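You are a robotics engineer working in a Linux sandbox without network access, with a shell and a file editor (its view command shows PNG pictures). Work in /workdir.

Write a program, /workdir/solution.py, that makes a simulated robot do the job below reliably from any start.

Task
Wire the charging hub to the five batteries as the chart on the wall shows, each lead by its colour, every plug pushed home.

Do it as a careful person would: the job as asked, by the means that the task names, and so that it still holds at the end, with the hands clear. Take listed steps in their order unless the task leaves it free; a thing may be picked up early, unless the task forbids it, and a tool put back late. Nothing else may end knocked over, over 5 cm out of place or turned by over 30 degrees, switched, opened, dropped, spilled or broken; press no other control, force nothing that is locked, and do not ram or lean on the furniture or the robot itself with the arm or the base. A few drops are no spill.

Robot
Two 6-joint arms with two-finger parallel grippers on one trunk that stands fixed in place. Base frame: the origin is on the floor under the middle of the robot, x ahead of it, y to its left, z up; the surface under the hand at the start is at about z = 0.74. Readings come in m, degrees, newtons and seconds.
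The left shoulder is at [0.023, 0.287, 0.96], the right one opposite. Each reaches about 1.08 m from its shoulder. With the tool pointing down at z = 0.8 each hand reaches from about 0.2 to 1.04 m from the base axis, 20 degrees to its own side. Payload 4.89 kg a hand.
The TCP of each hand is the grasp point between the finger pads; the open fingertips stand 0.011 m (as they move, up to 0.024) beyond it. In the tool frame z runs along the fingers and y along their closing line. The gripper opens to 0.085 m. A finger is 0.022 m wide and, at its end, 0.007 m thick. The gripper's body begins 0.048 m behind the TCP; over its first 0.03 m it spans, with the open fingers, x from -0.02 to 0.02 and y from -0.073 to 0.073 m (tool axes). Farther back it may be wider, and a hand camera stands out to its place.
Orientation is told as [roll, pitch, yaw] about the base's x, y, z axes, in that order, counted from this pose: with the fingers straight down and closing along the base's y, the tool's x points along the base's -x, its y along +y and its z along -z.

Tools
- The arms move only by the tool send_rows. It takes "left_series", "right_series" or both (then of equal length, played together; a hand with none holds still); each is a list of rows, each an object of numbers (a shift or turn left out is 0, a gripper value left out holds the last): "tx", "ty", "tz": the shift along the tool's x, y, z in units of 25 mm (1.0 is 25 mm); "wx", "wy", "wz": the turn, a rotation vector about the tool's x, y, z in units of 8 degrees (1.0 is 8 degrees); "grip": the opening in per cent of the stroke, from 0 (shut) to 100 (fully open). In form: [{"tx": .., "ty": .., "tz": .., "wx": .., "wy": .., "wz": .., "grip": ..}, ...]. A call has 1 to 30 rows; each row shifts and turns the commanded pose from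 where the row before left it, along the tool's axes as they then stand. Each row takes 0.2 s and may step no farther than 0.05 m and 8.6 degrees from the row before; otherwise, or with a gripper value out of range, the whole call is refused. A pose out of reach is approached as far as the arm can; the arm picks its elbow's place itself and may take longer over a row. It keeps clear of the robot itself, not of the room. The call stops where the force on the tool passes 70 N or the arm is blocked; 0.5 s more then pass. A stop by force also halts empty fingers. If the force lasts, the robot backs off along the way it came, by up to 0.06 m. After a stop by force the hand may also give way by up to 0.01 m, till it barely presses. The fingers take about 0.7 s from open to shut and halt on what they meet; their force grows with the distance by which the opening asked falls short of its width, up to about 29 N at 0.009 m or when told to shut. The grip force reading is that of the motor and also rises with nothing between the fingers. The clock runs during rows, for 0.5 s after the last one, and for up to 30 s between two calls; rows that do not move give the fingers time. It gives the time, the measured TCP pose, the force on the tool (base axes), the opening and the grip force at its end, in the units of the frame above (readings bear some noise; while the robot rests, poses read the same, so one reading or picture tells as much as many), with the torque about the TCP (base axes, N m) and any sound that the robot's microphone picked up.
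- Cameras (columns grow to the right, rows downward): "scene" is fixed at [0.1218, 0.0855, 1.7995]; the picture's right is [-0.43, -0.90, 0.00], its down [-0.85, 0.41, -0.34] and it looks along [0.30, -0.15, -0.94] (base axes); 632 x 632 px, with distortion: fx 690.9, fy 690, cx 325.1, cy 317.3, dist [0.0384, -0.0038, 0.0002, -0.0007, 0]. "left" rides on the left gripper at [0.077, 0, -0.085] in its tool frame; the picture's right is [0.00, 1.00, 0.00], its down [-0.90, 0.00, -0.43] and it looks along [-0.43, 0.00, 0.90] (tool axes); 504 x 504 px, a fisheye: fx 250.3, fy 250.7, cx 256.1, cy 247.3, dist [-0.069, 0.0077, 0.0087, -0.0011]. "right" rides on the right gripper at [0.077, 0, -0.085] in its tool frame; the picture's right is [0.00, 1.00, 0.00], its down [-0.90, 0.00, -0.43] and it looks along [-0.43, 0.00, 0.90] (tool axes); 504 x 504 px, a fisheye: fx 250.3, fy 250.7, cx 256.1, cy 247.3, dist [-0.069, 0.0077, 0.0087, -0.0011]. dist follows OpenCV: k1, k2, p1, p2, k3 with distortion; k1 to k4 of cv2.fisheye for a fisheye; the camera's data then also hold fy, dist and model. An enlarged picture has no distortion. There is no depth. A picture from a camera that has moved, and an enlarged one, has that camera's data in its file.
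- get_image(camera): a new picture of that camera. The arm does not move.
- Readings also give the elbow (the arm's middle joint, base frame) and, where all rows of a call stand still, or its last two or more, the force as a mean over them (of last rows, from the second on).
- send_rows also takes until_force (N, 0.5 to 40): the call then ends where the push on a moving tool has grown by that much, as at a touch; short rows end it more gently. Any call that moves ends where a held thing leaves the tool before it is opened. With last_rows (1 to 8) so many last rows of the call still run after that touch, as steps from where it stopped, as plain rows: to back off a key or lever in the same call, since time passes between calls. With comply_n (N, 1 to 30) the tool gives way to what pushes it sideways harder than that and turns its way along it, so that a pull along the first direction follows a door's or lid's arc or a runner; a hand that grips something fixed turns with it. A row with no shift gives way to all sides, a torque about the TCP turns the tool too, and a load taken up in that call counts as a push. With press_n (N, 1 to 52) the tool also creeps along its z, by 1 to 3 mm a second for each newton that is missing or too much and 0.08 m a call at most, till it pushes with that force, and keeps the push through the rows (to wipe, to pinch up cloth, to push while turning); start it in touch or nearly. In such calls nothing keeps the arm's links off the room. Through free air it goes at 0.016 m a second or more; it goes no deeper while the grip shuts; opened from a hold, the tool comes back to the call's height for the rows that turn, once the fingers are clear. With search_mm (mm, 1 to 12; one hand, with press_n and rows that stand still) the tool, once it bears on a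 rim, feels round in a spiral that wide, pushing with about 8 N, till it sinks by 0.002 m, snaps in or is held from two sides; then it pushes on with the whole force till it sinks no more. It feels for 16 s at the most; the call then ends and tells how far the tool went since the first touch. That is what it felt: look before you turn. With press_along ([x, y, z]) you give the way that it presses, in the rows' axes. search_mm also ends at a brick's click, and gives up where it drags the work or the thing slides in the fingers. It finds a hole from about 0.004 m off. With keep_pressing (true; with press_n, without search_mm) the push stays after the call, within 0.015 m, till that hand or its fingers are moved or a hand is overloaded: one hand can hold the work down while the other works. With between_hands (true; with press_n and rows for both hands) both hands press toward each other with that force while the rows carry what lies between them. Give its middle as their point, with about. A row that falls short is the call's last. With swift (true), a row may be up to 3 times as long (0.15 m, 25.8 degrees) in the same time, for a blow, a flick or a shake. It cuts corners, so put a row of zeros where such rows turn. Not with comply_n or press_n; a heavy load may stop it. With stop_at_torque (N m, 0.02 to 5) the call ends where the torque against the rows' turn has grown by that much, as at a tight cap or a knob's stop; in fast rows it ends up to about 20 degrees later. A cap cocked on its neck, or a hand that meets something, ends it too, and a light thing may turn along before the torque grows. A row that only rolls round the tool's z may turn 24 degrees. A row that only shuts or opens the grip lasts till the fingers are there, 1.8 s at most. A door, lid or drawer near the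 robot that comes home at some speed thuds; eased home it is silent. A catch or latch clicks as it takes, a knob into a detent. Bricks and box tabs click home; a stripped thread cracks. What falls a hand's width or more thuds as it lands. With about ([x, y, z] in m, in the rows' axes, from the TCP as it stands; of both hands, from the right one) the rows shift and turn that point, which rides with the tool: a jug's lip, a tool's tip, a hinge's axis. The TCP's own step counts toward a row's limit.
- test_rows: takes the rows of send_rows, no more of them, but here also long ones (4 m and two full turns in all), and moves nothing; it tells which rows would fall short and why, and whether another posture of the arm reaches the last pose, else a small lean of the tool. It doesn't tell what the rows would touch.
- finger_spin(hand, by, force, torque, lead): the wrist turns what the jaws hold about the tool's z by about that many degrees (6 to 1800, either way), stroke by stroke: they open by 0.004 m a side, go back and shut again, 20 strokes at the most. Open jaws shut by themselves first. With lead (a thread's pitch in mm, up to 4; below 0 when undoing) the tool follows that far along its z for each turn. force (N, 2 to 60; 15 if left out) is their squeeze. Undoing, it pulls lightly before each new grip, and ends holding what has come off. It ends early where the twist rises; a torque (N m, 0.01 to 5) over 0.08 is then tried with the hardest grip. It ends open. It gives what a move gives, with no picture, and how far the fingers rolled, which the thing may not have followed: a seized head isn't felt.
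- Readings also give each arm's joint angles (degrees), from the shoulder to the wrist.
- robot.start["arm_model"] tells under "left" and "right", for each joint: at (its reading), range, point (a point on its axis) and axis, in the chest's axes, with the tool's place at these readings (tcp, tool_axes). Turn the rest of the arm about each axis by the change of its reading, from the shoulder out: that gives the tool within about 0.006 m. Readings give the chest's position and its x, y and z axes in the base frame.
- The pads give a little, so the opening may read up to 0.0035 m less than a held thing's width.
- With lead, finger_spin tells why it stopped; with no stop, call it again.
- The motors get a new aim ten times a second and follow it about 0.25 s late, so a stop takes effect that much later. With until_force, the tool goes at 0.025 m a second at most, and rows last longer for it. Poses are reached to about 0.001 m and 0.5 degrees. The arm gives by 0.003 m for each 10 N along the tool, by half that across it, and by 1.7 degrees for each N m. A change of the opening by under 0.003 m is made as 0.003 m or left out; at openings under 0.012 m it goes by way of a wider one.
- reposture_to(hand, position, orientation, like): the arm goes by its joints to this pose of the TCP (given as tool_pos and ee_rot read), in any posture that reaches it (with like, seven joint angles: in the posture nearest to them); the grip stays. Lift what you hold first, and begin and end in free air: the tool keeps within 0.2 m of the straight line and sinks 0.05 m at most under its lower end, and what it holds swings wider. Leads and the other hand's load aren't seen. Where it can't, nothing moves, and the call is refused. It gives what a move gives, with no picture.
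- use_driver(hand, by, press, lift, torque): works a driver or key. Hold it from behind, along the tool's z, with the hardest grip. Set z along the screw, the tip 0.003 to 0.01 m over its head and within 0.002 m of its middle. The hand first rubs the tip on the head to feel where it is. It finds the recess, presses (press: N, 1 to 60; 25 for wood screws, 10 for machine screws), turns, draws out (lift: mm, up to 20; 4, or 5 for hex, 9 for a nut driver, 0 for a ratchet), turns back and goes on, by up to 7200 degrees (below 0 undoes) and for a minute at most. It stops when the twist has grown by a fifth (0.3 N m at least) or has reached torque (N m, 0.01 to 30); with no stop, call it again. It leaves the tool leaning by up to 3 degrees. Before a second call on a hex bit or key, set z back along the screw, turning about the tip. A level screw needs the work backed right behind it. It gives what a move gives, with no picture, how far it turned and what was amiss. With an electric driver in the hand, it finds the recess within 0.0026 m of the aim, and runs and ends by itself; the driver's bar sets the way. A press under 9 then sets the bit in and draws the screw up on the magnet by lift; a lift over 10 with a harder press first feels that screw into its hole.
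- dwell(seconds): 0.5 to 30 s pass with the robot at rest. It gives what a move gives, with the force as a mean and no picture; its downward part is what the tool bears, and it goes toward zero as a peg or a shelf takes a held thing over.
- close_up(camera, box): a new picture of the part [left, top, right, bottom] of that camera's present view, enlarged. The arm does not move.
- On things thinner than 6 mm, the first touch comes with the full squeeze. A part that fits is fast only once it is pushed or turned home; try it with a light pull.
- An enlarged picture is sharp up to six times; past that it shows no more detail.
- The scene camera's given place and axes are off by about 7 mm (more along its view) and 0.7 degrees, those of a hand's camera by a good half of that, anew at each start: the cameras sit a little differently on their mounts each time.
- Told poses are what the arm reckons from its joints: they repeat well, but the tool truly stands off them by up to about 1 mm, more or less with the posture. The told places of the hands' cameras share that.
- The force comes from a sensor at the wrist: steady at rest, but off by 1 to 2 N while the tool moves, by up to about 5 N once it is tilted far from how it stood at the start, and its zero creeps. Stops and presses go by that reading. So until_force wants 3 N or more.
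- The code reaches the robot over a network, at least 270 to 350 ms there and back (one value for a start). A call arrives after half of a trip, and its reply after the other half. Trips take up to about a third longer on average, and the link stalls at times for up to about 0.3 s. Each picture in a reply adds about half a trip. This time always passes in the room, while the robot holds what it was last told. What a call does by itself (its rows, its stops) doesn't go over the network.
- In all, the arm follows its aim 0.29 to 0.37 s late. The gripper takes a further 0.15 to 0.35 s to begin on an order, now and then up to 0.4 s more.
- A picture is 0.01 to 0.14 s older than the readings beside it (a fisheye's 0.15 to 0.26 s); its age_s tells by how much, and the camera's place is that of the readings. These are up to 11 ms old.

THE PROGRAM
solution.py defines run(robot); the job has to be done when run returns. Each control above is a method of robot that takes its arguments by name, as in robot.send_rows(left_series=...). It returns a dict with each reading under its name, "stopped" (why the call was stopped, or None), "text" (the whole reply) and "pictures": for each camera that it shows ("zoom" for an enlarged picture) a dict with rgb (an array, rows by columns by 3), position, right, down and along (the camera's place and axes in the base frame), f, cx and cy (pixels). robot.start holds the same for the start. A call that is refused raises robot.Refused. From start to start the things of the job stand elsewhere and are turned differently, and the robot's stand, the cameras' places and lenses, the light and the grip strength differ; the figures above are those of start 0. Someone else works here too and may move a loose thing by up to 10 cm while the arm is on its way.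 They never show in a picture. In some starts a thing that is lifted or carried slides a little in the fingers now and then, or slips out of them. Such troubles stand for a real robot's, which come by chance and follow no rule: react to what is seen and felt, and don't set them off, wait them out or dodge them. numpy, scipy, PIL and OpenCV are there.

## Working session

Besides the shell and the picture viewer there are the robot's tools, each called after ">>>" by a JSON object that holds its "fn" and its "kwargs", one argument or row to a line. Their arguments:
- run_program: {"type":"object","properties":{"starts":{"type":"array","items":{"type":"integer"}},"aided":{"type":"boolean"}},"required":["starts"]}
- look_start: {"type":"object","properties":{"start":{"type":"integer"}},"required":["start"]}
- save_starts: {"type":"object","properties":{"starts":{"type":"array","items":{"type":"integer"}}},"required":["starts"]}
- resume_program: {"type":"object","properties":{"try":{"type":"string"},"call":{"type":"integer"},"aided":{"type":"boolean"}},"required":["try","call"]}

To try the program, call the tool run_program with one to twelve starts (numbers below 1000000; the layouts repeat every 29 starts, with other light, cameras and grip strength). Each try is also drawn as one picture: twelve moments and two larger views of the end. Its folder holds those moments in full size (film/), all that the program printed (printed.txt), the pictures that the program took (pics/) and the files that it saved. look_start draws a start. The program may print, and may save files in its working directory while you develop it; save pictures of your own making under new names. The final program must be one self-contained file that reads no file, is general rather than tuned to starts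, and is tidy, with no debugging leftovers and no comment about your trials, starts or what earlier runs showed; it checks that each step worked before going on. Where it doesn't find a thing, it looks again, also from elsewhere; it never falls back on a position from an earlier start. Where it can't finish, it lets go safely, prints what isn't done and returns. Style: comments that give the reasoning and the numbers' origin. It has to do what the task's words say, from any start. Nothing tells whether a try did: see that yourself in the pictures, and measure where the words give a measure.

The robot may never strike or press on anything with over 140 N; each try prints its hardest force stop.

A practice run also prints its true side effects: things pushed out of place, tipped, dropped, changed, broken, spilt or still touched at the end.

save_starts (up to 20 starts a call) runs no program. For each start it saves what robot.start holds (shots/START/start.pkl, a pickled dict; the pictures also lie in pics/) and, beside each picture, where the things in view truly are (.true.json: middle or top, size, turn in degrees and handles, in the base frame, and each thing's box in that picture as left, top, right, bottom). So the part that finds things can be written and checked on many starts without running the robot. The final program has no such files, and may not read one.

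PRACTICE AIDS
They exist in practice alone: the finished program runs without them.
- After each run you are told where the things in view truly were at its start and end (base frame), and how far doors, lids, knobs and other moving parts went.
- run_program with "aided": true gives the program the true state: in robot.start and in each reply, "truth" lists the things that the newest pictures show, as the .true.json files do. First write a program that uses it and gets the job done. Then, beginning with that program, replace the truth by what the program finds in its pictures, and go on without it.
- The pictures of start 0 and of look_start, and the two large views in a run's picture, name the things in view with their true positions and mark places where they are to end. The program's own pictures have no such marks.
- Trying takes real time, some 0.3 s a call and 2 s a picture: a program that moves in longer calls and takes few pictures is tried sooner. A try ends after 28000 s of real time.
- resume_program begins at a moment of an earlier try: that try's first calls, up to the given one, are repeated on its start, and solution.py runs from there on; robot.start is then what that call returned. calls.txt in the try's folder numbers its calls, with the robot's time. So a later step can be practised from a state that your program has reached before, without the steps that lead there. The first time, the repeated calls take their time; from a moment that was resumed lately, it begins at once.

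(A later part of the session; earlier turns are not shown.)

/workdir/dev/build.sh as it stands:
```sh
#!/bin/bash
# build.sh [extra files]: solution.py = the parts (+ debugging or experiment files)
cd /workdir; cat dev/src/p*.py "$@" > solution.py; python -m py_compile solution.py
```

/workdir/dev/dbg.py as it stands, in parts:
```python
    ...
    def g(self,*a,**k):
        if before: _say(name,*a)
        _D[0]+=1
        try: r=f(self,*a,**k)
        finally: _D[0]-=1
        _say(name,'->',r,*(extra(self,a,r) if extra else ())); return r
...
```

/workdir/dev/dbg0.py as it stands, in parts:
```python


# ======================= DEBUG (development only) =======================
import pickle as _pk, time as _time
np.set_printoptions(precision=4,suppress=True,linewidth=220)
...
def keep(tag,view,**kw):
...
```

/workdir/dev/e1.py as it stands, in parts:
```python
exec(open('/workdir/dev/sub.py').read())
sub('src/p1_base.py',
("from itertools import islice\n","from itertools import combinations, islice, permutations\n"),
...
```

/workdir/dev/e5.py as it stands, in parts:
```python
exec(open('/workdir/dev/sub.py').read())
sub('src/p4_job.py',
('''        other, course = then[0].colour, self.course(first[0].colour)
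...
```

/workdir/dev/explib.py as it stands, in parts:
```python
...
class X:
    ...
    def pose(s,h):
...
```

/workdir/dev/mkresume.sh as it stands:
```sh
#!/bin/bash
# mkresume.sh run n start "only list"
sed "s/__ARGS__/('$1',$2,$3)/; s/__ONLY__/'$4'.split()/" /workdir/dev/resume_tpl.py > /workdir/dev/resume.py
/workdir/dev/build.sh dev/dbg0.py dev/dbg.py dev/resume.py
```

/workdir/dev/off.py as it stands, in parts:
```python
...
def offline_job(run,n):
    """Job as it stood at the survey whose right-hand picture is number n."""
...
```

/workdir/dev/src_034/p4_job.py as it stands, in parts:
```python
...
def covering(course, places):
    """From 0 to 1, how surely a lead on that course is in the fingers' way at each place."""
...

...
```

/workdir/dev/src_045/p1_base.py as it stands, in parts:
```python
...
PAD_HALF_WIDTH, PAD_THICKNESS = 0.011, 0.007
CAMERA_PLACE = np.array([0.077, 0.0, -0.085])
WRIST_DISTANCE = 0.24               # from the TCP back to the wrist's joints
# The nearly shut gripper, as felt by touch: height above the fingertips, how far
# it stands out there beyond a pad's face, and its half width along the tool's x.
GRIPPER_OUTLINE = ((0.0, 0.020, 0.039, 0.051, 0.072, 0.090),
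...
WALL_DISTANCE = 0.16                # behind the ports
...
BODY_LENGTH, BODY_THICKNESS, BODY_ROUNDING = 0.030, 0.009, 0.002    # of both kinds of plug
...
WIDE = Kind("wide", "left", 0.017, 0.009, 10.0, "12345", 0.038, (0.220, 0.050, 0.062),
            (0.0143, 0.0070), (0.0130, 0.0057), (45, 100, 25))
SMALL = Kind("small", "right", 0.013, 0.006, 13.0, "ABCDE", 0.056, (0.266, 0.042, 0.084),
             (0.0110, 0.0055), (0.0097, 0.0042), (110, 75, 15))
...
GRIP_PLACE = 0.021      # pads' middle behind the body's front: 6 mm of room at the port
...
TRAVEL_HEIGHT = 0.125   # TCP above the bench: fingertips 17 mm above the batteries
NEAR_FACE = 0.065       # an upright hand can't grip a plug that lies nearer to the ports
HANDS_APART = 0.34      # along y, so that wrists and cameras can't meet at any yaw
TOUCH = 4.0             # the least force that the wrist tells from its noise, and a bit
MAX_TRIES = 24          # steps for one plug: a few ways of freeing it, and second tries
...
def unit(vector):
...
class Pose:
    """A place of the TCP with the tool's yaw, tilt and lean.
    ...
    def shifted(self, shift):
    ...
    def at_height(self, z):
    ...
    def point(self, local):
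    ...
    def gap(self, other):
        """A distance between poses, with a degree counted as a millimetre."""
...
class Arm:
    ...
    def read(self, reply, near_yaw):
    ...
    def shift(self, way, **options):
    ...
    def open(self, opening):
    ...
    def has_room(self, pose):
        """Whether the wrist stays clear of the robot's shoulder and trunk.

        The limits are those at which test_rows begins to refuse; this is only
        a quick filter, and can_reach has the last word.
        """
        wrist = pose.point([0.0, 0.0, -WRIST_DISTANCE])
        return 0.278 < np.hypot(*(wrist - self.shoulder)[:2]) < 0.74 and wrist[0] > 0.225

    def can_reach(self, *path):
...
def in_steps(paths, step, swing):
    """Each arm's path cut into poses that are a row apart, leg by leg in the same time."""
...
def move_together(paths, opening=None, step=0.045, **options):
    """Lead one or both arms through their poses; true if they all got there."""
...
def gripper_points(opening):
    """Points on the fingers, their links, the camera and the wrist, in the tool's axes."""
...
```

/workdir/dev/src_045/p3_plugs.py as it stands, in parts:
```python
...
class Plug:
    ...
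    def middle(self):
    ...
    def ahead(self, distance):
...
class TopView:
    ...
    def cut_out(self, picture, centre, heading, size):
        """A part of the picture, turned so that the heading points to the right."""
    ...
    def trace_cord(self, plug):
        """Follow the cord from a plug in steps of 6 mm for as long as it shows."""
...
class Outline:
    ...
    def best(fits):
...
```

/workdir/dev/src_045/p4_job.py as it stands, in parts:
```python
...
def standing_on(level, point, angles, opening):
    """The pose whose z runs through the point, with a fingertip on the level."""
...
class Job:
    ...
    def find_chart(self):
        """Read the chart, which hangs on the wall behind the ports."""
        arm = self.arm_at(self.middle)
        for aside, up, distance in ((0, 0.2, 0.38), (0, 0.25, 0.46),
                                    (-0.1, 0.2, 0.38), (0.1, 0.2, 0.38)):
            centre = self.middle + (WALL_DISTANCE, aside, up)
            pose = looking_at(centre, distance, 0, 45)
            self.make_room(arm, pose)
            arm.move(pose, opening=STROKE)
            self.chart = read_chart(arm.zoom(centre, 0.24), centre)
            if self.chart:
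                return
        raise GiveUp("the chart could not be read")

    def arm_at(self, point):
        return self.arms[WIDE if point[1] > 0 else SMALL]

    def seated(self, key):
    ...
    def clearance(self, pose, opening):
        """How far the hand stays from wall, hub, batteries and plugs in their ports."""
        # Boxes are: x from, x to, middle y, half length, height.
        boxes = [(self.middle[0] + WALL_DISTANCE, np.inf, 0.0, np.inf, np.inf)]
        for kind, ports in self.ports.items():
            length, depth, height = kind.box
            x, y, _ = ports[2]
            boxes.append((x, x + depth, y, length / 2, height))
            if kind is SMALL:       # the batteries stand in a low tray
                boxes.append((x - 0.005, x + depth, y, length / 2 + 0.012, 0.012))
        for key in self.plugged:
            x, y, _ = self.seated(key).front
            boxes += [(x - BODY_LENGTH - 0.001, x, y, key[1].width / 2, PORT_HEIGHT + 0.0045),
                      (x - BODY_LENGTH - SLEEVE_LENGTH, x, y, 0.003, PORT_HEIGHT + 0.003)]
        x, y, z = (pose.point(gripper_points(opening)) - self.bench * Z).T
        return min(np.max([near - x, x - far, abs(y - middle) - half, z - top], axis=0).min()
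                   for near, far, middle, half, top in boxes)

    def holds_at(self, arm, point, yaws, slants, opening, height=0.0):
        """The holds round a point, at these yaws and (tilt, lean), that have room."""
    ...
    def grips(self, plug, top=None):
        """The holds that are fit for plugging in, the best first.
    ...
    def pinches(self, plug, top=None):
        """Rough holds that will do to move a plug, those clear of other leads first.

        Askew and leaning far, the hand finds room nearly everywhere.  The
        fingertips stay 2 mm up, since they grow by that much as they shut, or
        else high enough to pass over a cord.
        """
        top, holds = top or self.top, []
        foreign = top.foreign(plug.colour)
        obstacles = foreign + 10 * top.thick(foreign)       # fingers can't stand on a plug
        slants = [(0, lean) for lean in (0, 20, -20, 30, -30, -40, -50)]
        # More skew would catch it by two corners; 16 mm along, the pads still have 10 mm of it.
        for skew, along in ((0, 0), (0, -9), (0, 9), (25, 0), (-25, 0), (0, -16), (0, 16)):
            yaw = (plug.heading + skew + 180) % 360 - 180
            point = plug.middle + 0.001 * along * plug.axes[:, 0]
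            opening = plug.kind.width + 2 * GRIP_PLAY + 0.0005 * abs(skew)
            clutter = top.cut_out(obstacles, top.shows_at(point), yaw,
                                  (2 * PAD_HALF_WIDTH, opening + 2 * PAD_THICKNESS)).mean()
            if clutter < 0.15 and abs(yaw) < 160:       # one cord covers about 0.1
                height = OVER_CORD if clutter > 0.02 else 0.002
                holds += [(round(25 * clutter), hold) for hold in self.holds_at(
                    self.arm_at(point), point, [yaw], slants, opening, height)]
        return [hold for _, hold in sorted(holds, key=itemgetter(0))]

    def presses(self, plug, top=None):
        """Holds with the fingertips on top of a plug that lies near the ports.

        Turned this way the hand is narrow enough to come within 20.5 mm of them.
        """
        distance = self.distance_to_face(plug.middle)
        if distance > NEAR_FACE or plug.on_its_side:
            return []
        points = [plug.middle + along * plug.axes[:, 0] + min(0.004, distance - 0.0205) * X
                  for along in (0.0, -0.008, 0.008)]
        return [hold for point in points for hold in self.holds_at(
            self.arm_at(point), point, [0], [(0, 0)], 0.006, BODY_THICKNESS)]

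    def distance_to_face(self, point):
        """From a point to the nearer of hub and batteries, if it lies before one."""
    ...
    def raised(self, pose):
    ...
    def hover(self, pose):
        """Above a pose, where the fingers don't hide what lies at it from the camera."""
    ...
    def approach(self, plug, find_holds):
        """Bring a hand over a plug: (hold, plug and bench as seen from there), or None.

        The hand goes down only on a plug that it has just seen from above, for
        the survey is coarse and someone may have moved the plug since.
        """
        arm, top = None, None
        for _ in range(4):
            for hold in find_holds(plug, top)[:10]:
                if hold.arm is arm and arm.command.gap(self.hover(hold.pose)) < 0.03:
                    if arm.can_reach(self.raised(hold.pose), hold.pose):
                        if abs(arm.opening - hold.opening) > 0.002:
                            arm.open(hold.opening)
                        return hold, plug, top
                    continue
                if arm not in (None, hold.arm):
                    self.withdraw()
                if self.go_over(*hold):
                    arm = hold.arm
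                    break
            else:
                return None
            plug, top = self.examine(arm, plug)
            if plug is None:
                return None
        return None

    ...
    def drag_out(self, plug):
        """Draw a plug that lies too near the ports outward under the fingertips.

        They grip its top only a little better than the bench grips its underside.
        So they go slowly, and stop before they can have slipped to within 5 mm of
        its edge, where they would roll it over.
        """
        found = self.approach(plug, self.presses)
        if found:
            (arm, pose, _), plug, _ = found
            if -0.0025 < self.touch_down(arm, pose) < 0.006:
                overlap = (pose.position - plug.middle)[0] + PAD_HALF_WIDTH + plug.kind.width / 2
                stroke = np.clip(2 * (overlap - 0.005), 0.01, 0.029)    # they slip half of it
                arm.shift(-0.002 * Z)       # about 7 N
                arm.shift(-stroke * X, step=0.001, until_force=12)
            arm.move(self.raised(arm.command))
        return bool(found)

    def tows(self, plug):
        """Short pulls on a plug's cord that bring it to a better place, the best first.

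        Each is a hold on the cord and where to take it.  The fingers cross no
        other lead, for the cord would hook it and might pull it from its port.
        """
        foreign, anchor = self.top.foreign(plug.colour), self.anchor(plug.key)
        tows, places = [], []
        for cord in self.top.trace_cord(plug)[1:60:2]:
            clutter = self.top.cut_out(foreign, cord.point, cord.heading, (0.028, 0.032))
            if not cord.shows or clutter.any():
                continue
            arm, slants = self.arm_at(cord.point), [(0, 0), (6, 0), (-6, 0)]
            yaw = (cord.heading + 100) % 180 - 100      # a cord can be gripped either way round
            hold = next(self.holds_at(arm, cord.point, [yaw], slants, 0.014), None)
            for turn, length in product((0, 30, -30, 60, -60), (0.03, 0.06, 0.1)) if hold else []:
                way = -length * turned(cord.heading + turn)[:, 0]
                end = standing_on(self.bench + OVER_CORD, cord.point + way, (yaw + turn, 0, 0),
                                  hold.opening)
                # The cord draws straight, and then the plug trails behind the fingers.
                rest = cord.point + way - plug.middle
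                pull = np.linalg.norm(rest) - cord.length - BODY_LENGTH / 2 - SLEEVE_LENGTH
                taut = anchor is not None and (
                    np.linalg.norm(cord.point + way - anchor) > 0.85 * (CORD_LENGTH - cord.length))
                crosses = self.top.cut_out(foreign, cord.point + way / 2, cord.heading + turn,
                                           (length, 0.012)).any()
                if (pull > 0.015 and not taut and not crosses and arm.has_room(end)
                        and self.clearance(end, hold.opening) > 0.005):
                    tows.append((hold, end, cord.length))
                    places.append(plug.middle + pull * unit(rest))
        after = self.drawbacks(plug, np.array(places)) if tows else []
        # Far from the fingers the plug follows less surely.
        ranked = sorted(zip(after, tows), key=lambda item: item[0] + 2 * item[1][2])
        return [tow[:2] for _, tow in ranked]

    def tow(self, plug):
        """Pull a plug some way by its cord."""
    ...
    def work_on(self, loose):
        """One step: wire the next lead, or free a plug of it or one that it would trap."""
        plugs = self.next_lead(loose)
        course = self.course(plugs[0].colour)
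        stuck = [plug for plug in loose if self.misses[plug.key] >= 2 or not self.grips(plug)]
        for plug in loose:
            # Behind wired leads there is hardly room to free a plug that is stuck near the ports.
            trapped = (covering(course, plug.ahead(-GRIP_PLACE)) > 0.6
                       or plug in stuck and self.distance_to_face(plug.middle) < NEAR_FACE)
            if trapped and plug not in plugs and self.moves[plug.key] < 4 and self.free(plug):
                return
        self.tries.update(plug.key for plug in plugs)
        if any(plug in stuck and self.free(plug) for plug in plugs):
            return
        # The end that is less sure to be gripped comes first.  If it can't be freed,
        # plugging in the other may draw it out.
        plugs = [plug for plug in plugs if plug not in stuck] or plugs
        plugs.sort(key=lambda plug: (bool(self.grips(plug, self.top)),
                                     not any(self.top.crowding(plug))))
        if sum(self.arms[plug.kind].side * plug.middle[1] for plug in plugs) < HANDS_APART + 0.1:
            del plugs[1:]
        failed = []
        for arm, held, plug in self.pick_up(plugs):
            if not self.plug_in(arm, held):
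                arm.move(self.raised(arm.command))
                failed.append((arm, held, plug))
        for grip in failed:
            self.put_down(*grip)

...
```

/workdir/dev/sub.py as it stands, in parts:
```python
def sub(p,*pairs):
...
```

View /workdir/runs/045_start97/film.png

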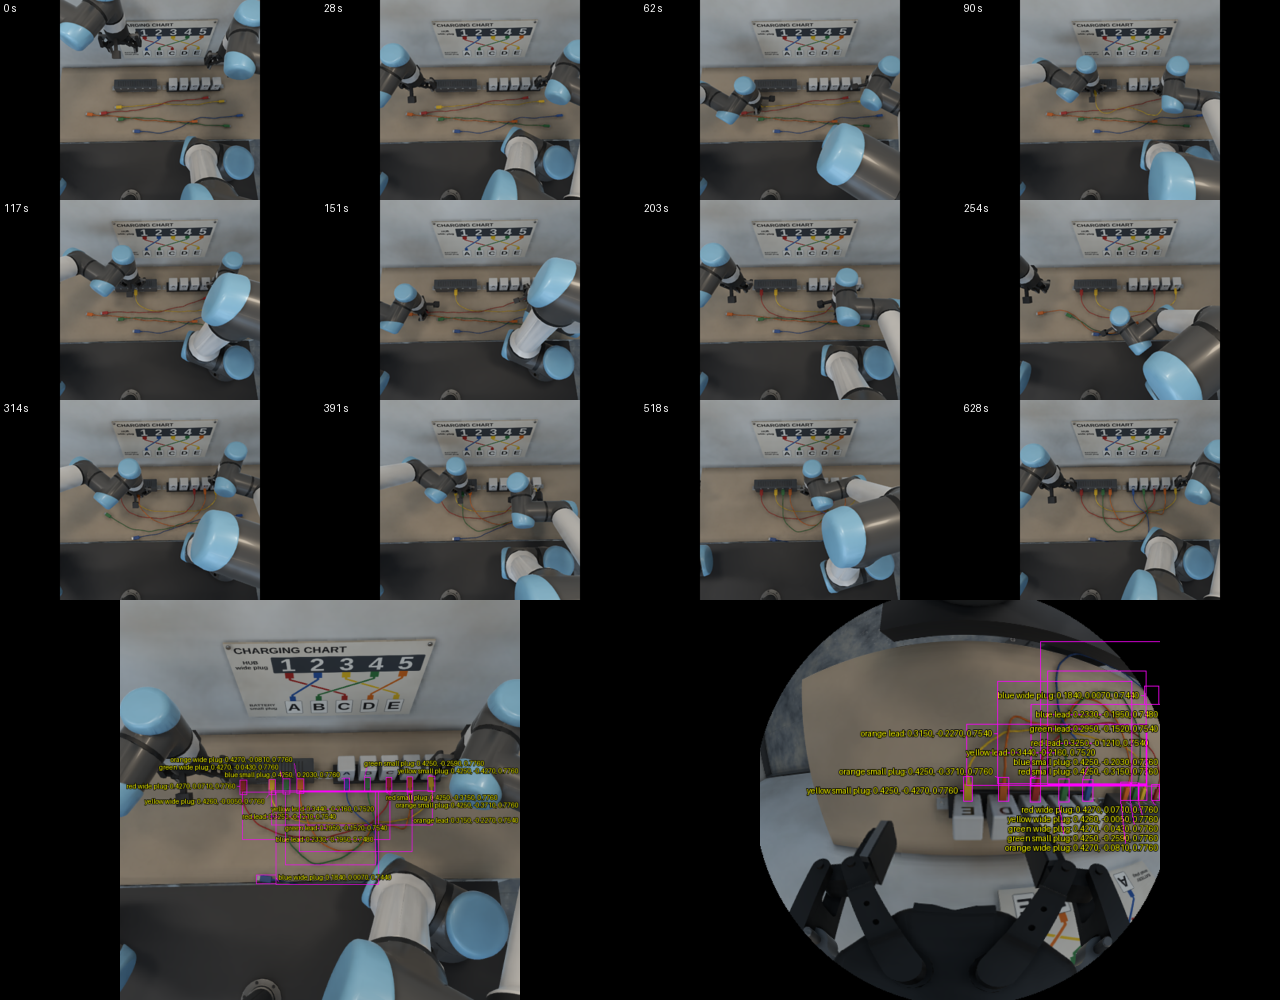

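```bash
cd /workdir; grep -v "^ *[0-9]* *[0-9.]* .*tip \[\|light ->\|fit v\|heard: snap\|next_lead\|port " runs/045_start97/log.txt | cut -c1-150 | sed 's/  */ /g' | sed -n 121,175p; cat dev/tops.py | head -30; cat dev/off.py; python dev/tops.py 045_start97 v/a.png 37 44 50 65
```

```text
 284 495.6 drag_out -> False
 284 495.6 tow <blue wide [186.7 -14.2 745.6] a[96. 0. 0.]>
 284 495.6 tow -> False
 284 495.6 pick_up (<blue small [ 298.8 -547.4 745.6] a[-87. 0. -0.]>)
 287 501.7 loose v068_examine <blue small [ 299.5 -547. 744. ] a[-86.2 -0.8 1.4]> 0.8700 err [ 0.4 -0. -0. ] true yaw -86.0000 tilt 90 (0.740
 290 508.2 touch_down -> 0.0003 right <[ 301.8 -540.9 765.5] [-86.2 -7.2 0. ]>
 292 511.3 close -> 0.0132 29.1000 z 2.4000
 293 513.1 pick_up -> ((right, <blue small [ 6.2 0. -22.1] a[-0.2 3.1 1.3]>, <blue small [ 299.5 -547. 744. ] a[-86.2 -0.8 1.4]>))
 293 513.1 plug_in right <blue small [ 6.2 0. -22.1] a[-0.2 3.1 1.3]>
 295 517.9 carry -> True <[ 403.9 -202.3 797.3] [-0.1 -3.1 -1.3]>
 302 531.6 plug_in -> True
 305 534.1 survey v071 real 1637 bW(-258,5,81) 
 305 534.1 move_aside <blue wide [183.4 4.9 745.6] a[81. 0. 0.]>
 306 534.1 NO REACH left <[185.7 8.3 767.9] [ 56. 0. -20.]> (row 5 (row 5: the arm would meet the robot's body; short by 0.053 m and 0.0 degree
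 307 534.1 NO REACH left <[187.2 10.6 767.9] [ 56. 0. -30.]> (row 6 (row 6: the arm would meet the robot's body; short by 0.05 m and 0.0 degrees
 308 534.1 NO REACH left <[189. 13.2 767.1] [ 56. 0. -40.]> (row 6 (row 6: the arm would meet the robot's body; short by 0.046 m and 0.0 degree
 309 534.1 NO REACH left <[191. 16.2 765.5] [ 56. 0. -50.]> (row 6 (row 6: the arm would meet the robot's body; short by 0.043 m and 0.0 degree
 309 534.1 move_aside -> False
 309 534.1 drag_out <blue wide [183.4 4.9 745.6] a[81. 0. 0.]>
 309 534.1 drag_out -> False
 309 534.1 tow <blue wide [183.4 4.9 745.6] a[81. 0. 0.]>
 309 534.1 tow -> False
 309 534.1 pick_up (<blue wide [183.4 4.9 745.6] a[81. 0. 0.]>)
 310 534.1 NO REACH left <[186.1 -1.6 766.5] [81. 10. 0.]> (row 6 (row 6: the arm would meet the robot's body; short by 0.054 m and 0.0 degrees; 
 310 534.1 pick_up -> ()
 312 534.1 survey v073 real 1651 bW(-258,5,81) 
 312 534.1 move_aside <blue wide [183.3 5.5 745.6] a[81. 0. 0.]>
 313 534.1 NO REACH left <[185.6 8.9 767.9] [ 56. 0. -20.]> (row 5 (row 5: the arm would meet the robot's body; short by 0.053 m and 0.0 degree
 314 534.1 NO REACH left <[187.2 11.2 767.9] [ 56. 0. -30.]> (row 6 (row 6: the arm would meet the robot's body; short by 0.05 m and 0.0 degrees
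 315 534.1 NO REACH left <[188.9 13.8 767.1] [ 56. 0. -40.]> (row 6 (row 6: the arm would meet the robot's body; short by 0.046 m and 0.0 degree
 316 534.1 NO REACH left <[191. 16.8 765.5] [ 56. 0. -50.]> (row 6 (row 6: the arm would meet the robot's body; short by 0.043 m and 0.0 degree
 316 534.1 move_aside -> False
 316 534.1 drag_out <blue wide [183.3 5.5 745.6] a[81. 0. 0.]>
 316 534.1 drag_out -> False
 316 534.1 tow <blue wide [183.3 5.5 745.6] a[81. 0. 0.]>
 316 534.1 tow -> False
 316 534.1 pick_up (<blue wide [183.3 5.5 745.6] a[81. 0. 0.]>)
 317 534.1 NO REACH left <[186. -1. 766.5] [81. 10. 0.]> (row 6 (row 6: the arm would meet the robot's body; short by 0.054 m and 0.0 degrees; 
 317 534.1 pick_up -> ()
 319 534.1 survey v075 real 1664 bW(-258,5,81) 
 319 534.1 tow <blue wide [183.4 5.5 745.6] a[81. 0. 0.]>
 319 534.1 tow -> False
 319 534.1 drag_out <blue wide [183.4 5.5 745.6] a[81. 0. 0.]>
 319 534.1 drag_out -> False
 319 534.1 move_aside <blue wide [183.4 5.5 745.6] a[81. 0. 0.]>
 320 534.1 NO REACH left <[185.7 8.9 767.9] [ 56. 0. -20.]> (row 5 (row 5: the arm would meet the robot's body; short by 0.053 m and 0.0 degree
 321 534.1 NO REACH left <[187.2 11.2 767.9] [ 56. 0. -30.]> (row 6 (row 6: the arm would meet the robot's body; short by 0.05 m and 0.0 degrees
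 322 534.1 NO REACH left <[189. 13.8 767.1] [ 56. 0. -40.]> (row 6 (row 6: the arm would meet the robot's body; short by 0.046 m and 0.0 degree
 323 534.1 NO REACH left <[191. 16.8 765.5] [ 56. 0. -50.]> (row 6 (row 6: the arm would meet the robot's body; short by 0.043 m and 0.0 degree
 323 534.1 move_aside -> False
 323 534.1 pick_up (<blue wide [183.4 5.5 745.6] a[81. 0. 0.]>)
 324 534.1 NO REACH left <[186.1 -1. 766.5] [81. 10. 0.]> (row 6 (row 6: the arm would meet the robot's body; short by 0.054 m and 0.0 degrees; 
 324 534.1 pick_up -> ()
 326 534.1 survey v077 real 1684 bW(-258,6,81) 
 326 534.1 move_aside <blue wide [183.4 5.6 745.6] a[81. 0. 0.]>
import sys
exec(open('/workdir/dev/off.py').read())
run=sys.argv[1]; ns=[int(a) for a in sys.argv[3:]]
ims=[]
for n in ns:
    j,loose=offline_job(run,n)
    im=top_image(j)
    im=cv2.resize(im,None,fx=1.7,fy=1.7,interpolation=cv2.INTER_CUBIC)
    cv2.putText(im,f'{run} v{n}',(5,20),0,0.6,(255,255,255),2)
    ims.append(im)
sheet(ims,1,sys.argv[2])
import glob,pickle,time,sys
for f in sorted(glob.glob('/workdir/dev/src/p*.py')): exec(open(f).read())
np.set_printoptions(precision=4,suppress=True,linewidth=220)
KN={k.name:k for k in KINDS}
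def L(f): return pickle.load(open(f,'rb'))
def draw(view,plug,im=None,col=(255,255,255)):
    im=view.rgb.copy() if im is None else im
    for s in plug.solids()[:2]:
        cv2.polylines(im,[cv2.convexHull((view.project(s)*16).astype(np.int32))],True,col,1,cv2.LINE_AA,4)
    return im
def sheet(ims,cols,out,S=None):
    if S: ims=[cv2.resize(i,(S,int(S*i.shape[0]/i.shape[1])),interpolation=cv2.INTER_AREA) for i in ims]
    ims=list(ims)
    while len(ims)%cols: ims.append(ims[0]*0)
    cv2.imwrite(out,np.vstack([np.hstack(ims[i:i+cols]) for i in range(0,len(ims),cols)])[...,::-1])

def V(d): return View(d['picture'],d['err'],d['chroma'])
def roll(p): return np.degrees(np.arctan2(p.axes[2,1],p.axes[2,2]))

import types
def offline_job(run,n):
    """Job as it stood at the survey whose right-hand picture is number n."""
    while not glob.glob(f'/workdir/runs/{run}/v{n:03d}_look_right.pkl'): n-=1
    dl,dr=L(glob.glob(f'/workdir/runs/{run}/v{n-1:03d}_look_left.pkl')[0]),L(glob.glob(f'/workdir/runs/{run}/v{n:03d}_look_right.pkl')[0])
    j=Job(types.SimpleNamespace(start=L('/workdir/shots/0/start.pkl')))
    j.ports={KN[k]:p for k,p in dl['ports'].items()}; j.middle=np.mean([p[2] for p in j.ports.values()],axis=0); j.bench=j.middle[2]-PORT_HEIGHT
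    j.chart={(c,KN[k]):n for (c,k),n in dl['chart'].items()}; j.plugged={(c,KN[k]) for c,k in dl['home']}
    j.withdraw=lambda **k:None; j.check_port=lambda key:None
    for arm,d in zip(j.arms.values(),(dl,dr)): arm.look=(lambda d=d:V(d))
    return j,j.survey()
def top_image(j):
    t=j.top; size=(1.26,0.4); h=[v.rectify(t.centre,-Y,-X,size,t.resolution) for v in t.views]; c=h[0].shape[1]//2
    return np.ascontiguousarray(np.hstack([h[0][:,:c],h[1][:,c:]]))
def dot(j,im,p,col=(255,255,255),r=1): cv2.circle(im,tuple(np.round(j.top.pixels(p)).astype(int)),r,col,-1)
```

View /workdir/v/a.png

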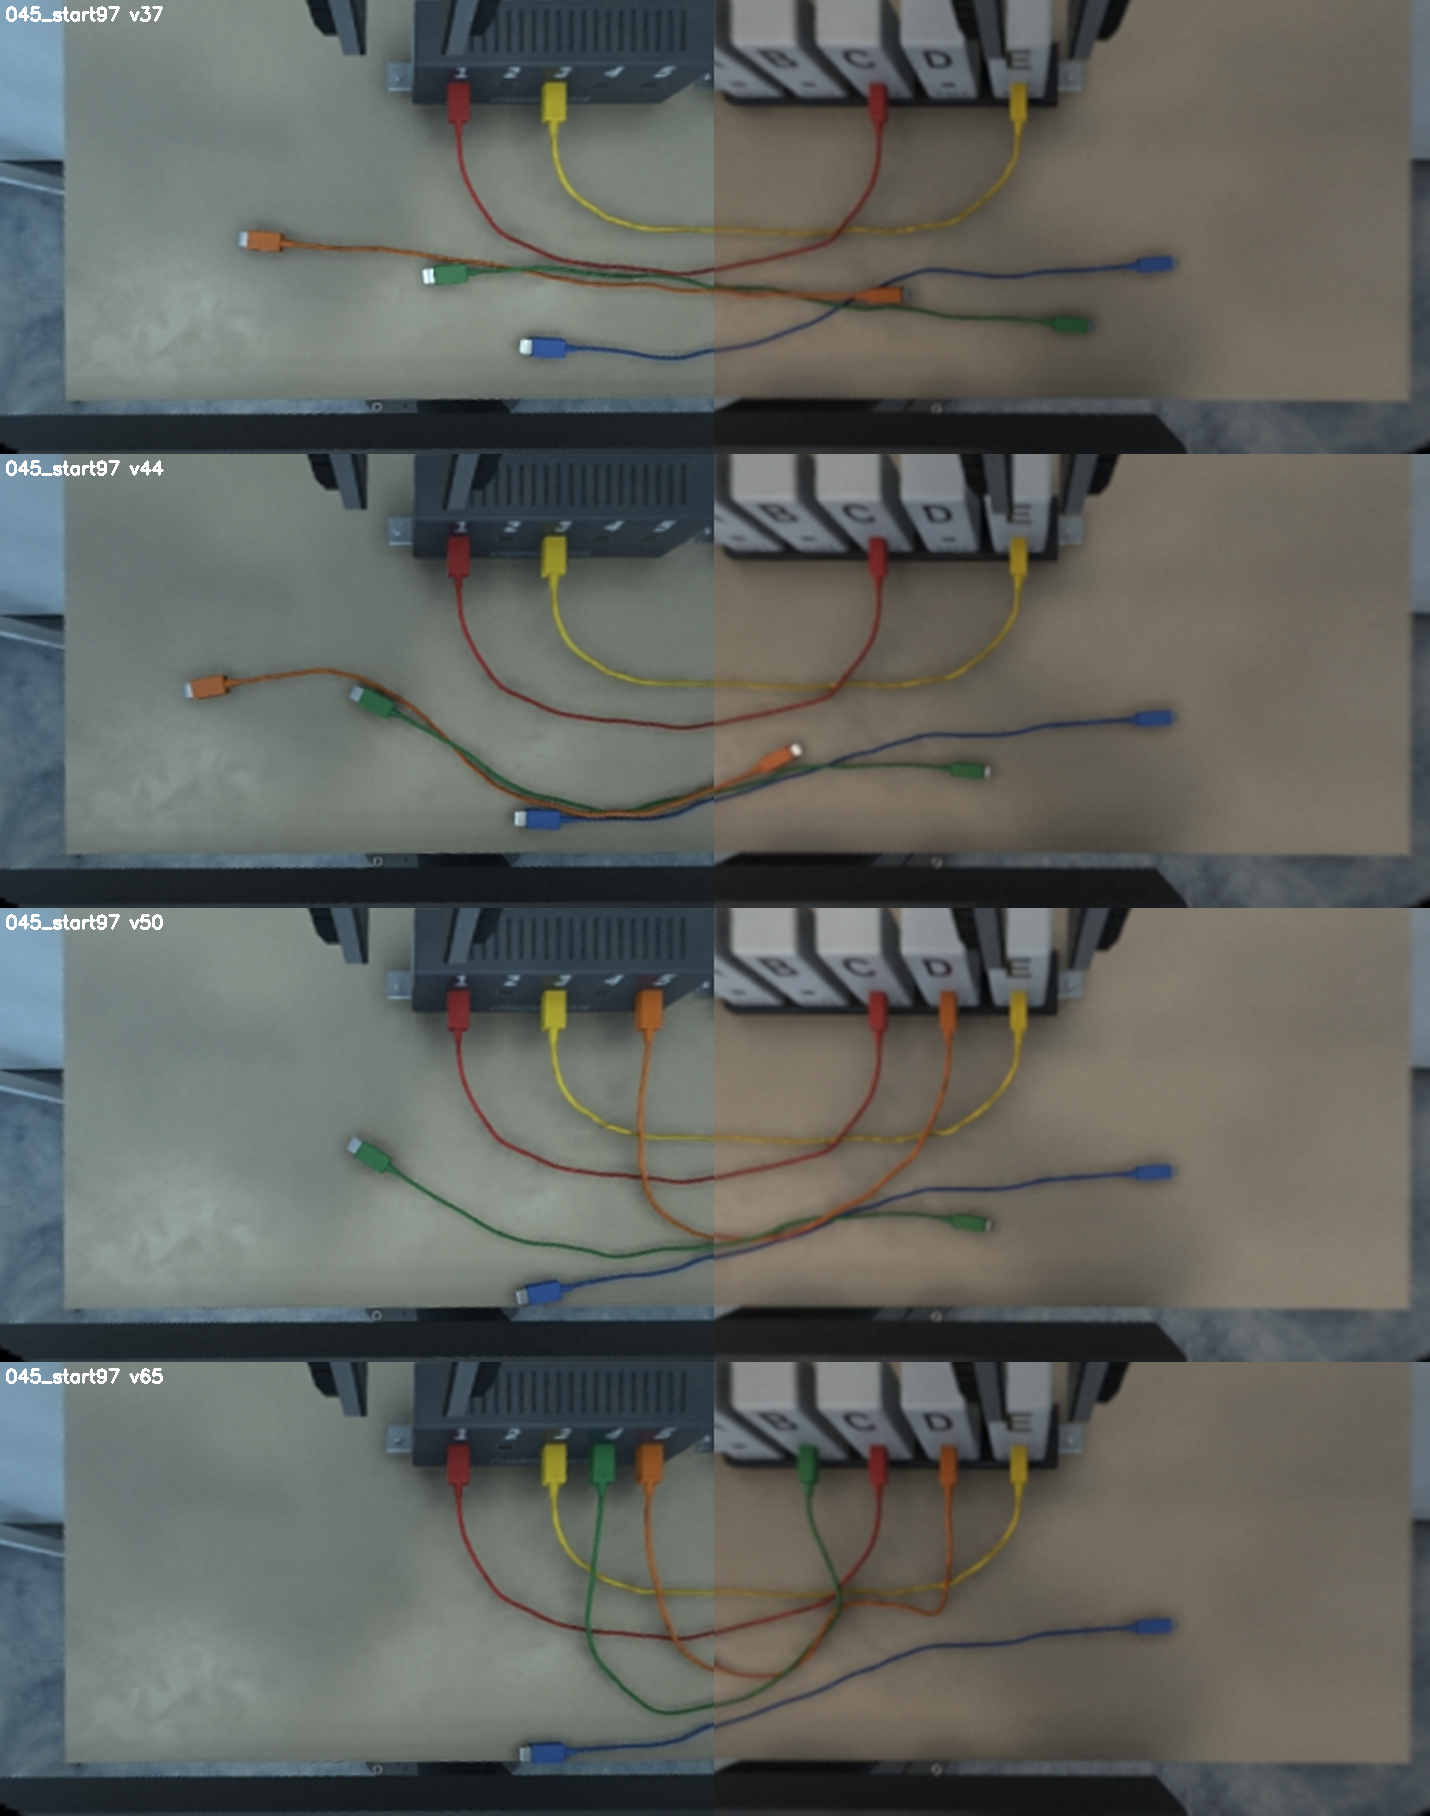

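```bash
cd /workdir; cat > dev/e14.py <<'E'

def run(robot):
    job=Job(robot); arm=job.arms[WIDE]
    move_together({job.arms[SMALL]:[Pose((0.45,-0.5,1.0))], arm:[Pose((0.33,0.1,0.9))]},0.006)
    def ok(p):
        rows=arm.rows(in_steps({arm:[p.at_height(0.88).shifted(0.08*X),p.shifted(0.08*X),p]},0.15,30.0)[arm])
        r=robot.test_rows(left_series=rows); return not any('fall short' in k for k in r)
    for y in (0.0,):
      for ang in [(90,0,0),(90,10,0),(90,20,0),(90,30,0),(90,45,0),(0,0,0),(0,0,-20),(0,0,-35),(0,0,-50),(160,0,0),(160,0,20),(160,0,35),(160,0,50),(135,0,0),(135,0,30),(135,0,50),(115,0,50),(65,0,-50),(45,0,-50),(-160,0,30),(-135,0,40)]:
        def P(x): return standing_on(0.742,(x,y,0.7445),ang,0.006)
        lo,hi=0.10,0.292
        if not ok(P(hi)): print(y,ang,'none'); continue
        for _ in range(6):
            m=(lo+hi)/2
            if ok(P(m)): hi=m
            else: lo=m
        p=P(hi); g=p.point(gripper_points(0.006))
        print(y,ang,round(hi,3),'tcp',p.position.round(3),'nearest',g[g[:,0].argmin()].round(3),'wrist',p.point([0,0,-.24]).round(3))
E
dev/build.sh dev/e14.py
```

```text
(no output)
```

>>> {"fn": "run_program", "kwargs": {
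  "starts": [10],
  "aided": true
}}

```text
start 10: the program ran to its end; ended at 42 s after 106 calls; force stops 0; side effects: none; picture: runs/046_start10/film.png
truly, at the start (base frame, m): red lead middle [0.362, -0.107, 0.743]; red wide plug middle [0.324, 0.164, 0.744], turned 8.0 degrees; red small plug middle [0.4, -0.377, 0.744], turned -172.0 degrees; blue lead middle [0.259, -0.279, 0.742]; blue wide plug middle [0.225, -0.013, 0.744], turned -3.0 degrees; blue small plug middle [0.299, -0.546, 0.744], turned -174.0 degrees; yellow lead middle [0.367, -0.187, 0.742]; yellow wide plug middle [0.356, 0.087, 0.744], turned 3.0 degrees; yellow small plug middle [0.379, -0.46, 0.744], turned -178.0 degrees; green lead middle [0.274, -0.2, 0.743]; green wide plug middle [0.29, 0.073, 0.745], turned 5.0 degrees; green small plug middle [0.246, -0.472, 0.744], turned 175.0 degrees; orange lead middle [0.289, -0.036, 0.743]; orange wide plug middle [0.319, 0.236, 0.744], turned -8.0 degrees; orange small plug middle [0.271, -0.309, 0.747], turned -178.0 degrees
truly, at the end (base frame, m): red lead middle [0.362, -0.107, 0.743]; red wide plug middle [0.324, 0.164, 0.744], turned 8.0 degrees; red small plug middle [0.4, -0.377, 0.744], turned -172.0 degrees; blue lead middle [0.259, -0.279, 0.742]; blue wide plug middle [0.225, -0.013, 0.744], turned -3.0 degrees; blue small plug middle [0.299, -0.546, 0.744], turned -174.0 degrees; yellow lead middle [0.367, -0.187, 0.742]; yellow wide plug middle [0.356, 0.087, 0.744], turned 3.0 degrees; yellow small plug middle [0.379, -0.46, 0.744], turned -178.0 degrees; green lead middle [0.274, -0.2, 0.743]; green wide plug middle [0.29, 0.073, 0.745], turned 5.0 degrees; green small plug middle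 [0.246, -0.472, 0.744], turned 175.0 degrees; orange lead middle [0.289, -0.036, 0.743]; orange wide plug middle [0.319, 0.236, 0.744], turned -8.0 degrees; orange small plug middle [0.271, -0.309, 0.747], turned -178.0 degrees
0.0 (90, 0, 0) 0.205 tcp [0.205 0.    0.766] nearest [0.115 0.    1.006] wrist [0.205 0.    1.006]
0.0 (90, 10, 0) 0.19 tcp [ 0.194 -0.     0.767] nearest [0.147 0.    1.019] wrist [ 0.236 -0.     1.004]
0.0 (90, 20, 0) 0.178 tcp [ 0.187 -0.     0.768] nearest [0.155 0.02  0.85 ] wrist [ 0.269 -0.     0.993]
0.0 (90, 30, 0) 0.172 tcp [ 0.185 -0.     0.768] nearest [0.165 0.011 0.752] wrist [ 0.305 -0.     0.976]
0.0 (90, 45, 0) 0.166 tcp [ 0.188 -0.     0.766] nearest [0.163 0.011 0.756] wrist [ 0.357 -0.     0.936]
0.0 (0, 0, 0) 0.178 tcp [0.178 0.    0.766] nearest [ 0.063 -0.022  0.838] wrist [0.178 0.    1.006]
0.0 (0, 0, -20) 0.172 tcp [0.181 0.    0.768] nearest [ 0.097 -0.022  0.875] wrist [0.263 0.    0.994]
0.0 (0, 0, -35) 0.169 tcp [0.185 0.    0.768] nearest [ 0.133 -0.022  0.893] wrist [0.323 0.    0.965]
0.0 (0, 0, -50) 0.163 tcp [0.188 0.    0.766] nearest [ 0.163 -0.01   0.759] wrist [0.372 0.    0.92 ]
0.0 (160, 0, 0) none
0.0 (160, 0, 20) none
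0.0 (160, 0, 35) none
0.0 (160, 0, 50) none
0.0 (135, 0, 0) none
0.0 (135, 0, 30) none
0.0 (135, 0, 50) none
0.0 (115, 0, 50) 0.187 tcp [ 0.198 -0.023  0.766] nearest [ 0.161 -0.082  0.824] wrist [ 0.275 -0.19   0.92 ]
0.0 (65, 0, -50) 0.184 tcp [0.195 0.023 0.766] nearest [0.158 0.082 0.824] wrist [0.272 0.19  0.92 ]
0.0 (45, 0, -50) 0.169 tcp [0.187 0.018 0.766] nearest [0.158 0.02  0.9  ] wrist [0.317 0.148 0.92 ]
0.0 (-160, 0, 30) 0.175 tcp [0.188 0.005 0.768] nearest [0.164 0.007 0.753] wrist [0.301 0.046 0.976]
0.0 (-135, 0, 40) 0.172 tcp [0.186 0.014 0.767] nearest [0.162 0.004 0.756] wrist [0.295 0.123 0.951]
```

```bash
cd /workdir/dev; python - <<'E'
exec(open('/workdir/dev/sub.py').read())
sub('src/p1_base.py',
("""WRIST_DISTANCE = 0.24               # from the TCP back to the wrist's joints
""","""WRIST_DISTANCE = 0.24               # from the TCP back to the wrist's joints
TRUNK_FRONT, TRUNK_TOP = 0.158, 0.808   # x and z, where test_rows begins to refuse
"""),
("""NEAR_FACE = 0.065       # an upright hand can't grip a plug that lies nearer to the ports
""","""NEAR_FACE = 0.065       # an upright hand can't grip a plug that lies nearer to the ports
NEAR_TRUNK = 0.05       # or to the trunk
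"""),
("""        \"\"\"Whether the wrist stays clear of the robot's shoulder and trunk.
""","""        \"\"\"Whether the wrist is neither too near its shoulder nor too far from it.
"""),
("""< 0.74 and wrist[0] > 0.225
""","""< 0.74
"""))
sub('src/p4_job.py',
("""    def arm_at(self, point):
        return self.arms[WIDE if point[1] > 0 else SMALL]
""","""    def arms_for(self, point):
        \"\"\"Both arms, the one on the point's side first.\"\"\"
        return sorted(self.arms.values(), key=lambda arm: -arm.side * point[1])
"""),
("""        arm = self.arm_at(self.middle)
""","""        arm = self.arms_for(self.middle)[0]
"""),
("""        \"\"\"How far the hand stays from wall, hub, batteries and plugs in their ports.\"\"\"
""","""        \"\"\"How far the hand stays from wall, trunk, hub, batteries and plugs in their ports.\"\"\"
"""),
("""        boxes = [(self.middle[0] + WALL_DISTANCE, np.inf, 0.0, np.inf, np.inf)]
""","""        boxes = [(self.middle[0] + WALL_DISTANCE, np.inf, 0.0, np.inf, np.inf),
                 (-np.inf, TRUNK_FRONT, 0.0, np.inf, TRUNK_TOP - self.bench)]
"""),
("""                    self.arm_at(point), point, [yaw], slants, opening, height)]
""","""                    self.arms_for(point)[0], point, [yaw], slants, opening, height)]
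"""),
("""        \"\"\"Holds with the fingertips on top of a plug that lies near the ports.

        Turned this way the hand is narrow enough to come within 20.5 mm of them.
        \"\"\"
        distance = self.distance_to_face(plug.middle)
        if distance > NEAR_FACE or plug.on_its_side:
            return []
        points = [plug.middle + along * plug.axes[:, 0] + min(0.004, distance - 0.0205) * X
                  for along in (0.0, -0.008, 0.008)]
        return [hold for point in points for hold in self.holds_at(
            self.arm_at(point), point, [0], [(0, 0)], 0.006, BODY_THICKNESS)]
""","""        \"\"\"Holds with the fingertips on top of a plug that lies near the ports or the trunk.

        Turned this way the hand is narrow enough to come within 20.5 mm of them.
        \"\"\"
        way, distance = self.way_out(plug.middle)
        if way is None or plug.on_its_side:
            return []
        points = [plug.middle + along * plug.axes[:, 0] - min(0.004, distance - 0.0205) * way
                  for along in (0.0, -0.008, 0.008)]
        return [hold for arm in self.arms_for(plug.middle) for point in points
                for hold in self.holds_at(arm, point, [0], [(0, 0)], 0.006, BODY_THICKNESS)]

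    def way_out(self, point):
        \"\"\"The way from the ports or the trunk, if a point is near them, and its distance.\"\"\"
        to_face, to_trunk = self.distance_to_face(point), point[0] - TRUNK_FRONT
        if to_trunk < NEAR_TRUNK:
            return X, to_trunk
        return -X if to_face < NEAR_FACE else None, to_face
"""),
("""        arm, top = None, None
        for _ in range(4):
            for hold in find_holds(plug, top)[:10]:
                if hold.arm is arm and arm.command.gap(self.hover(hold.pose)) < 0.03:
                    if arm.can_reach(self.raised(hold.pose), hold.pose):
""","""        def is_under_hand(hold):
            return hold.arm is arm and arm.command.gap(self.hover(hold.pose)) < 0.03

        arm, top = None, None
        for looks in range(4):
            holds = find_holds(plug, top)[:10]
            if looks > 1:       # don't waver between holds that each look best from the other
                holds.sort(key=is_under_hand, reverse=True)
            for hold in holds:
                if is_under_hand(hold):
                    if arm.can_reach(self.raised(hold.pose), hold.pose):
"""),
("""        \"\"\"Draw a plug that lies too near the ports outward under the fingertips.
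""","""        \"\"\"Draw a plug away from the ports or the trunk under the fingertips.
"""),
("""                overlap = (pose.position - plug.middle)[0] + PAD_HALF_WIDTH + plug.kind.width / 2
""","""                way, _ = self.way_out(plug.middle)
                overlap = (plug.middle - pose.position) @ way + PAD_HALF_WIDTH + plug.kind.width / 2
"""),
("""                arm.shift(-stroke * X, step=0.001, until_force=12)
""","""                arm.shift(stroke * way, step=0.001, until_force=12)
"""),
("""        for cord in self.top.trace_cord(plug)[1:60:2]:
            clutter = self.top.cut_out(foreign, cord.point, cord.heading, (0.028, 0.032))
            if not cord.shows or clutter.any():
                continue
            arm, slants = self.arm_at(cord.point), [(0, 0), (6, 0), (-6, 0)]
            yaw""","""        for cord, arm in product(self.top.trace_cord(plug)[1:60:2], self.arms.values()):
            clutter = self.top.cut_out(foreign, cord.point, cord.heading, (0.028, 0.032))
            if not cord.shows or clutter.any():
                continue
            slants = [(0, 0), (6, 0), (-6, 0)]
            yaw"""),
("""        # Far from the fingers the plug follows less surely.
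        ranked = sorted(zip(after, tows), key=lambda item: item[0] + 2 * item[1][2])
        return [tow[:2] for _, tow in ranked]
""","""        return [tows[number] for number in np.argsort(after + np.array(doubts))]
"""),
("""                    tows.append((hold, end, cord.length))
                    places.append(plug.middle + pull * unit(rest))
""","""                    tows.append((hold, end))
                    places.append(plug.middle + pull * unit(rest))
                    # Far from the fingers the plug follows less surely; the far arm is second best.
                    doubts.append(2 * cord.length + 0.3 * (arm.side * cord.point[1] < 0))
"""),
("""        tows, places = [], []
""","""        tows, places, doubts = [], [], []
"""),
("""            # Behind wired leads there is hardly room to free a plug that is stuck near the ports.
            trapped = (covering(course, plug.ahead(-GRIP_PLACE)) > 0.6
                       or plug in stuck and self.distance_to_face(plug.middle) < NEAR_FACE)
""","""            # Behind wired leads there is hardly room to free a plug that is stuck near the
            # ports, and one near the trunk they would push off the bench.
            trapped = (covering(course, plug.ahead(-GRIP_PLACE)) > 0.6
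                       or plug in stuck and self.way_out(plug.middle)[0] is not None)
"""))
E
grep -n "arm_at" src/*.py; cd /workdir; cat > /tmp/t.py <<'E'
exec(open('/workdir/dev/off.py').read())
for n in (37,44,50,65,71):
    j,loose=offline_job('045_start97',n)
    for p in loose:
        if p.colour=='blue' and p.kind is WIDE:
            t=time.process_time(); T=j.tows(p); dt=time.process_time()-t
            print(n,p.middle,'grips',[h.pose.angles.round().tolist() for h in j.grips(p)][:3],'pinches',len(j.pinches(p)),'presses',[(h.arm.name,h.pose.position.round(3).tolist()) for h in j.presses(p)][:2],'tows',len(T),round(dt,2),[(h.arm.name,h.pose.position.round(3).tolist(),e.position.round(3).tolist()) for h,e in T[:2]])
E
python /tmp/t.py
```

```text
37 [ 0.2254 -0.0146  0.7456] grips [[87.0, 0.0, 0.0], [87.0, 6.0, 0.0], [87.0, 10.0, 0.0]] pinches 39 presses [] tows 108 1.04 [('right', [0.224, -0.052, 0.764], [0.249, -0.068, 0.768]), ('right', [0.223, -0.064, 0.764], [0.248, -0.08, 0.768])]
44 [ 0.2102 -0.0097  0.7456] grips [[87.0, 6.0, 0.0], [87.0, 10.0, 0.0], [87.0, 8.0, 14.0]] pinches 1 presses [] tows 0 0.03 []
50 [ 0.1931 -0.0106  0.7456] grips [] pinches 0 presses [('right', [0.189, -0.011, 0.773]), ('right', [0.191, -0.018, 0.773])] tows 2 0.15 [('right', [0.205, -0.058, 0.765], [0.216, -0.117, 0.768]), ('left', [0.205, -0.058, 0.765], [0.216, -0.117, 0.768])]
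65 [ 0.1866 -0.0141  0.7456] grips [] pinches 0 presses [('right', [0.183, -0.014, 0.773]), ('right', [0.183, -0.022, 0.773])] tows 0 0.2 []
71 [0.1834 0.0049 0.7456] grips [] pinches 0 presses [('left', [0.179, 0.005, 0.773]), ('left', [0.178, -0.003, 0.773])] tows 1 0.6 [('left', [0.202, -0.269, 0.765], [0.3, -0.279, 0.768])]
```

```bash
cd /workdir; grep -n "^30[2-5] " runs/045_start97/calls.txt; dev/mkresume.sh 045_start97 71 10 ""
```

```text
302:302 531.6 s send_rows
303:303 534.1 s send_rows
304:304 534.4 s get_image
305:305 535.0 s get_image
```

>>> {"fn": "resume_program", "kwargs": {
  "try": "045_start97",
  "call": 303,
  "aided": true
}}

```text
start 97: the program ran to its end; ended at 795 s after 169 calls; force stops 0; side effects: ch blue lead is still touched; picture: runs/047_start97/film.png
truly, at the start (base frame, m): red lead middle [0.362, -0.108, 0.743]; red wide plug middle [0.325, 0.163, 0.744], turned 8.0 degrees; red small plug middle [0.4, -0.377, 0.744], turned -172.0 degrees; blue lead middle [0.259, -0.28, 0.742]; blue wide plug middle [0.225, -0.013, 0.744], turned -3.0 degrees; blue small plug middle [0.299, -0.546, 0.744], turned -174.0 degrees; yellow lead middle [0.367, -0.188, 0.742]; yellow wide plug middle [0.356, 0.086, 0.744], turned 3.0 degrees; yellow small plug middle [0.378, -0.46, 0.744], turned -178.0 degrees; green lead middle [0.274, -0.2, 0.743]; green wide plug middle [0.29, 0.072, 0.745], turned 5.0 degrees; green small plug middle [0.246, -0.472, 0.744], turned 175.0 degrees; orange lead middle [0.289, -0.037, 0.743]; orange wide plug middle [0.319, 0.236, 0.744], turned -8.0 degrees; orange small plug middle [0.271, -0.309, 0.747], turned -178.0 degrees
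truly, at the end (base frame, m): red lead middle [0.325, -0.121, 0.754]; red wide plug middle [0.427, 0.071, 0.776], turned -90.0 degrees; red small plug middle [0.425, -0.315, 0.776], turned -90.0 degrees; blue lead middle [0.23, -0.193, 0.746]; blue wide plug middle [0.183, 0.006, 0.744], turned -14.0 degrees; blue small plug middle [0.425, -0.203, 0.776], turned -90.0 degrees; yellow lead middle [0.344, -0.216, 0.752]; yellow wide plug middle [0.426, -0.005, 0.776], turned -90.0 degrees; yellow small plug middle [0.425, -0.427, 0.776], turned -90.0 degrees; green lead middle [0.295, -0.152, 0.754]; green wide plug middle [0.427, -0.043, 0.776], turned -90.0 degrees; green small plug middle [0.425, -0.259, 0.776], turned -90.0 degrees; orange lead middle [0.315, -0.227, 0.754]; orange wide plug middle [0.427, -0.081, 0.776], turned -90.0 degrees; orange small plug middle [0.425, -0.371, 0.776], turned -90.0 degrees
home 9 steps 24 drags 0 tows 0 putdowns 0 asides 0 snaps 0 pops 0 failedmoves 0 real 2103
Stopped early: some plugs could not be found, gripped or pushed home.
Not done: the blue lead's wide plug is not home in its port.
```

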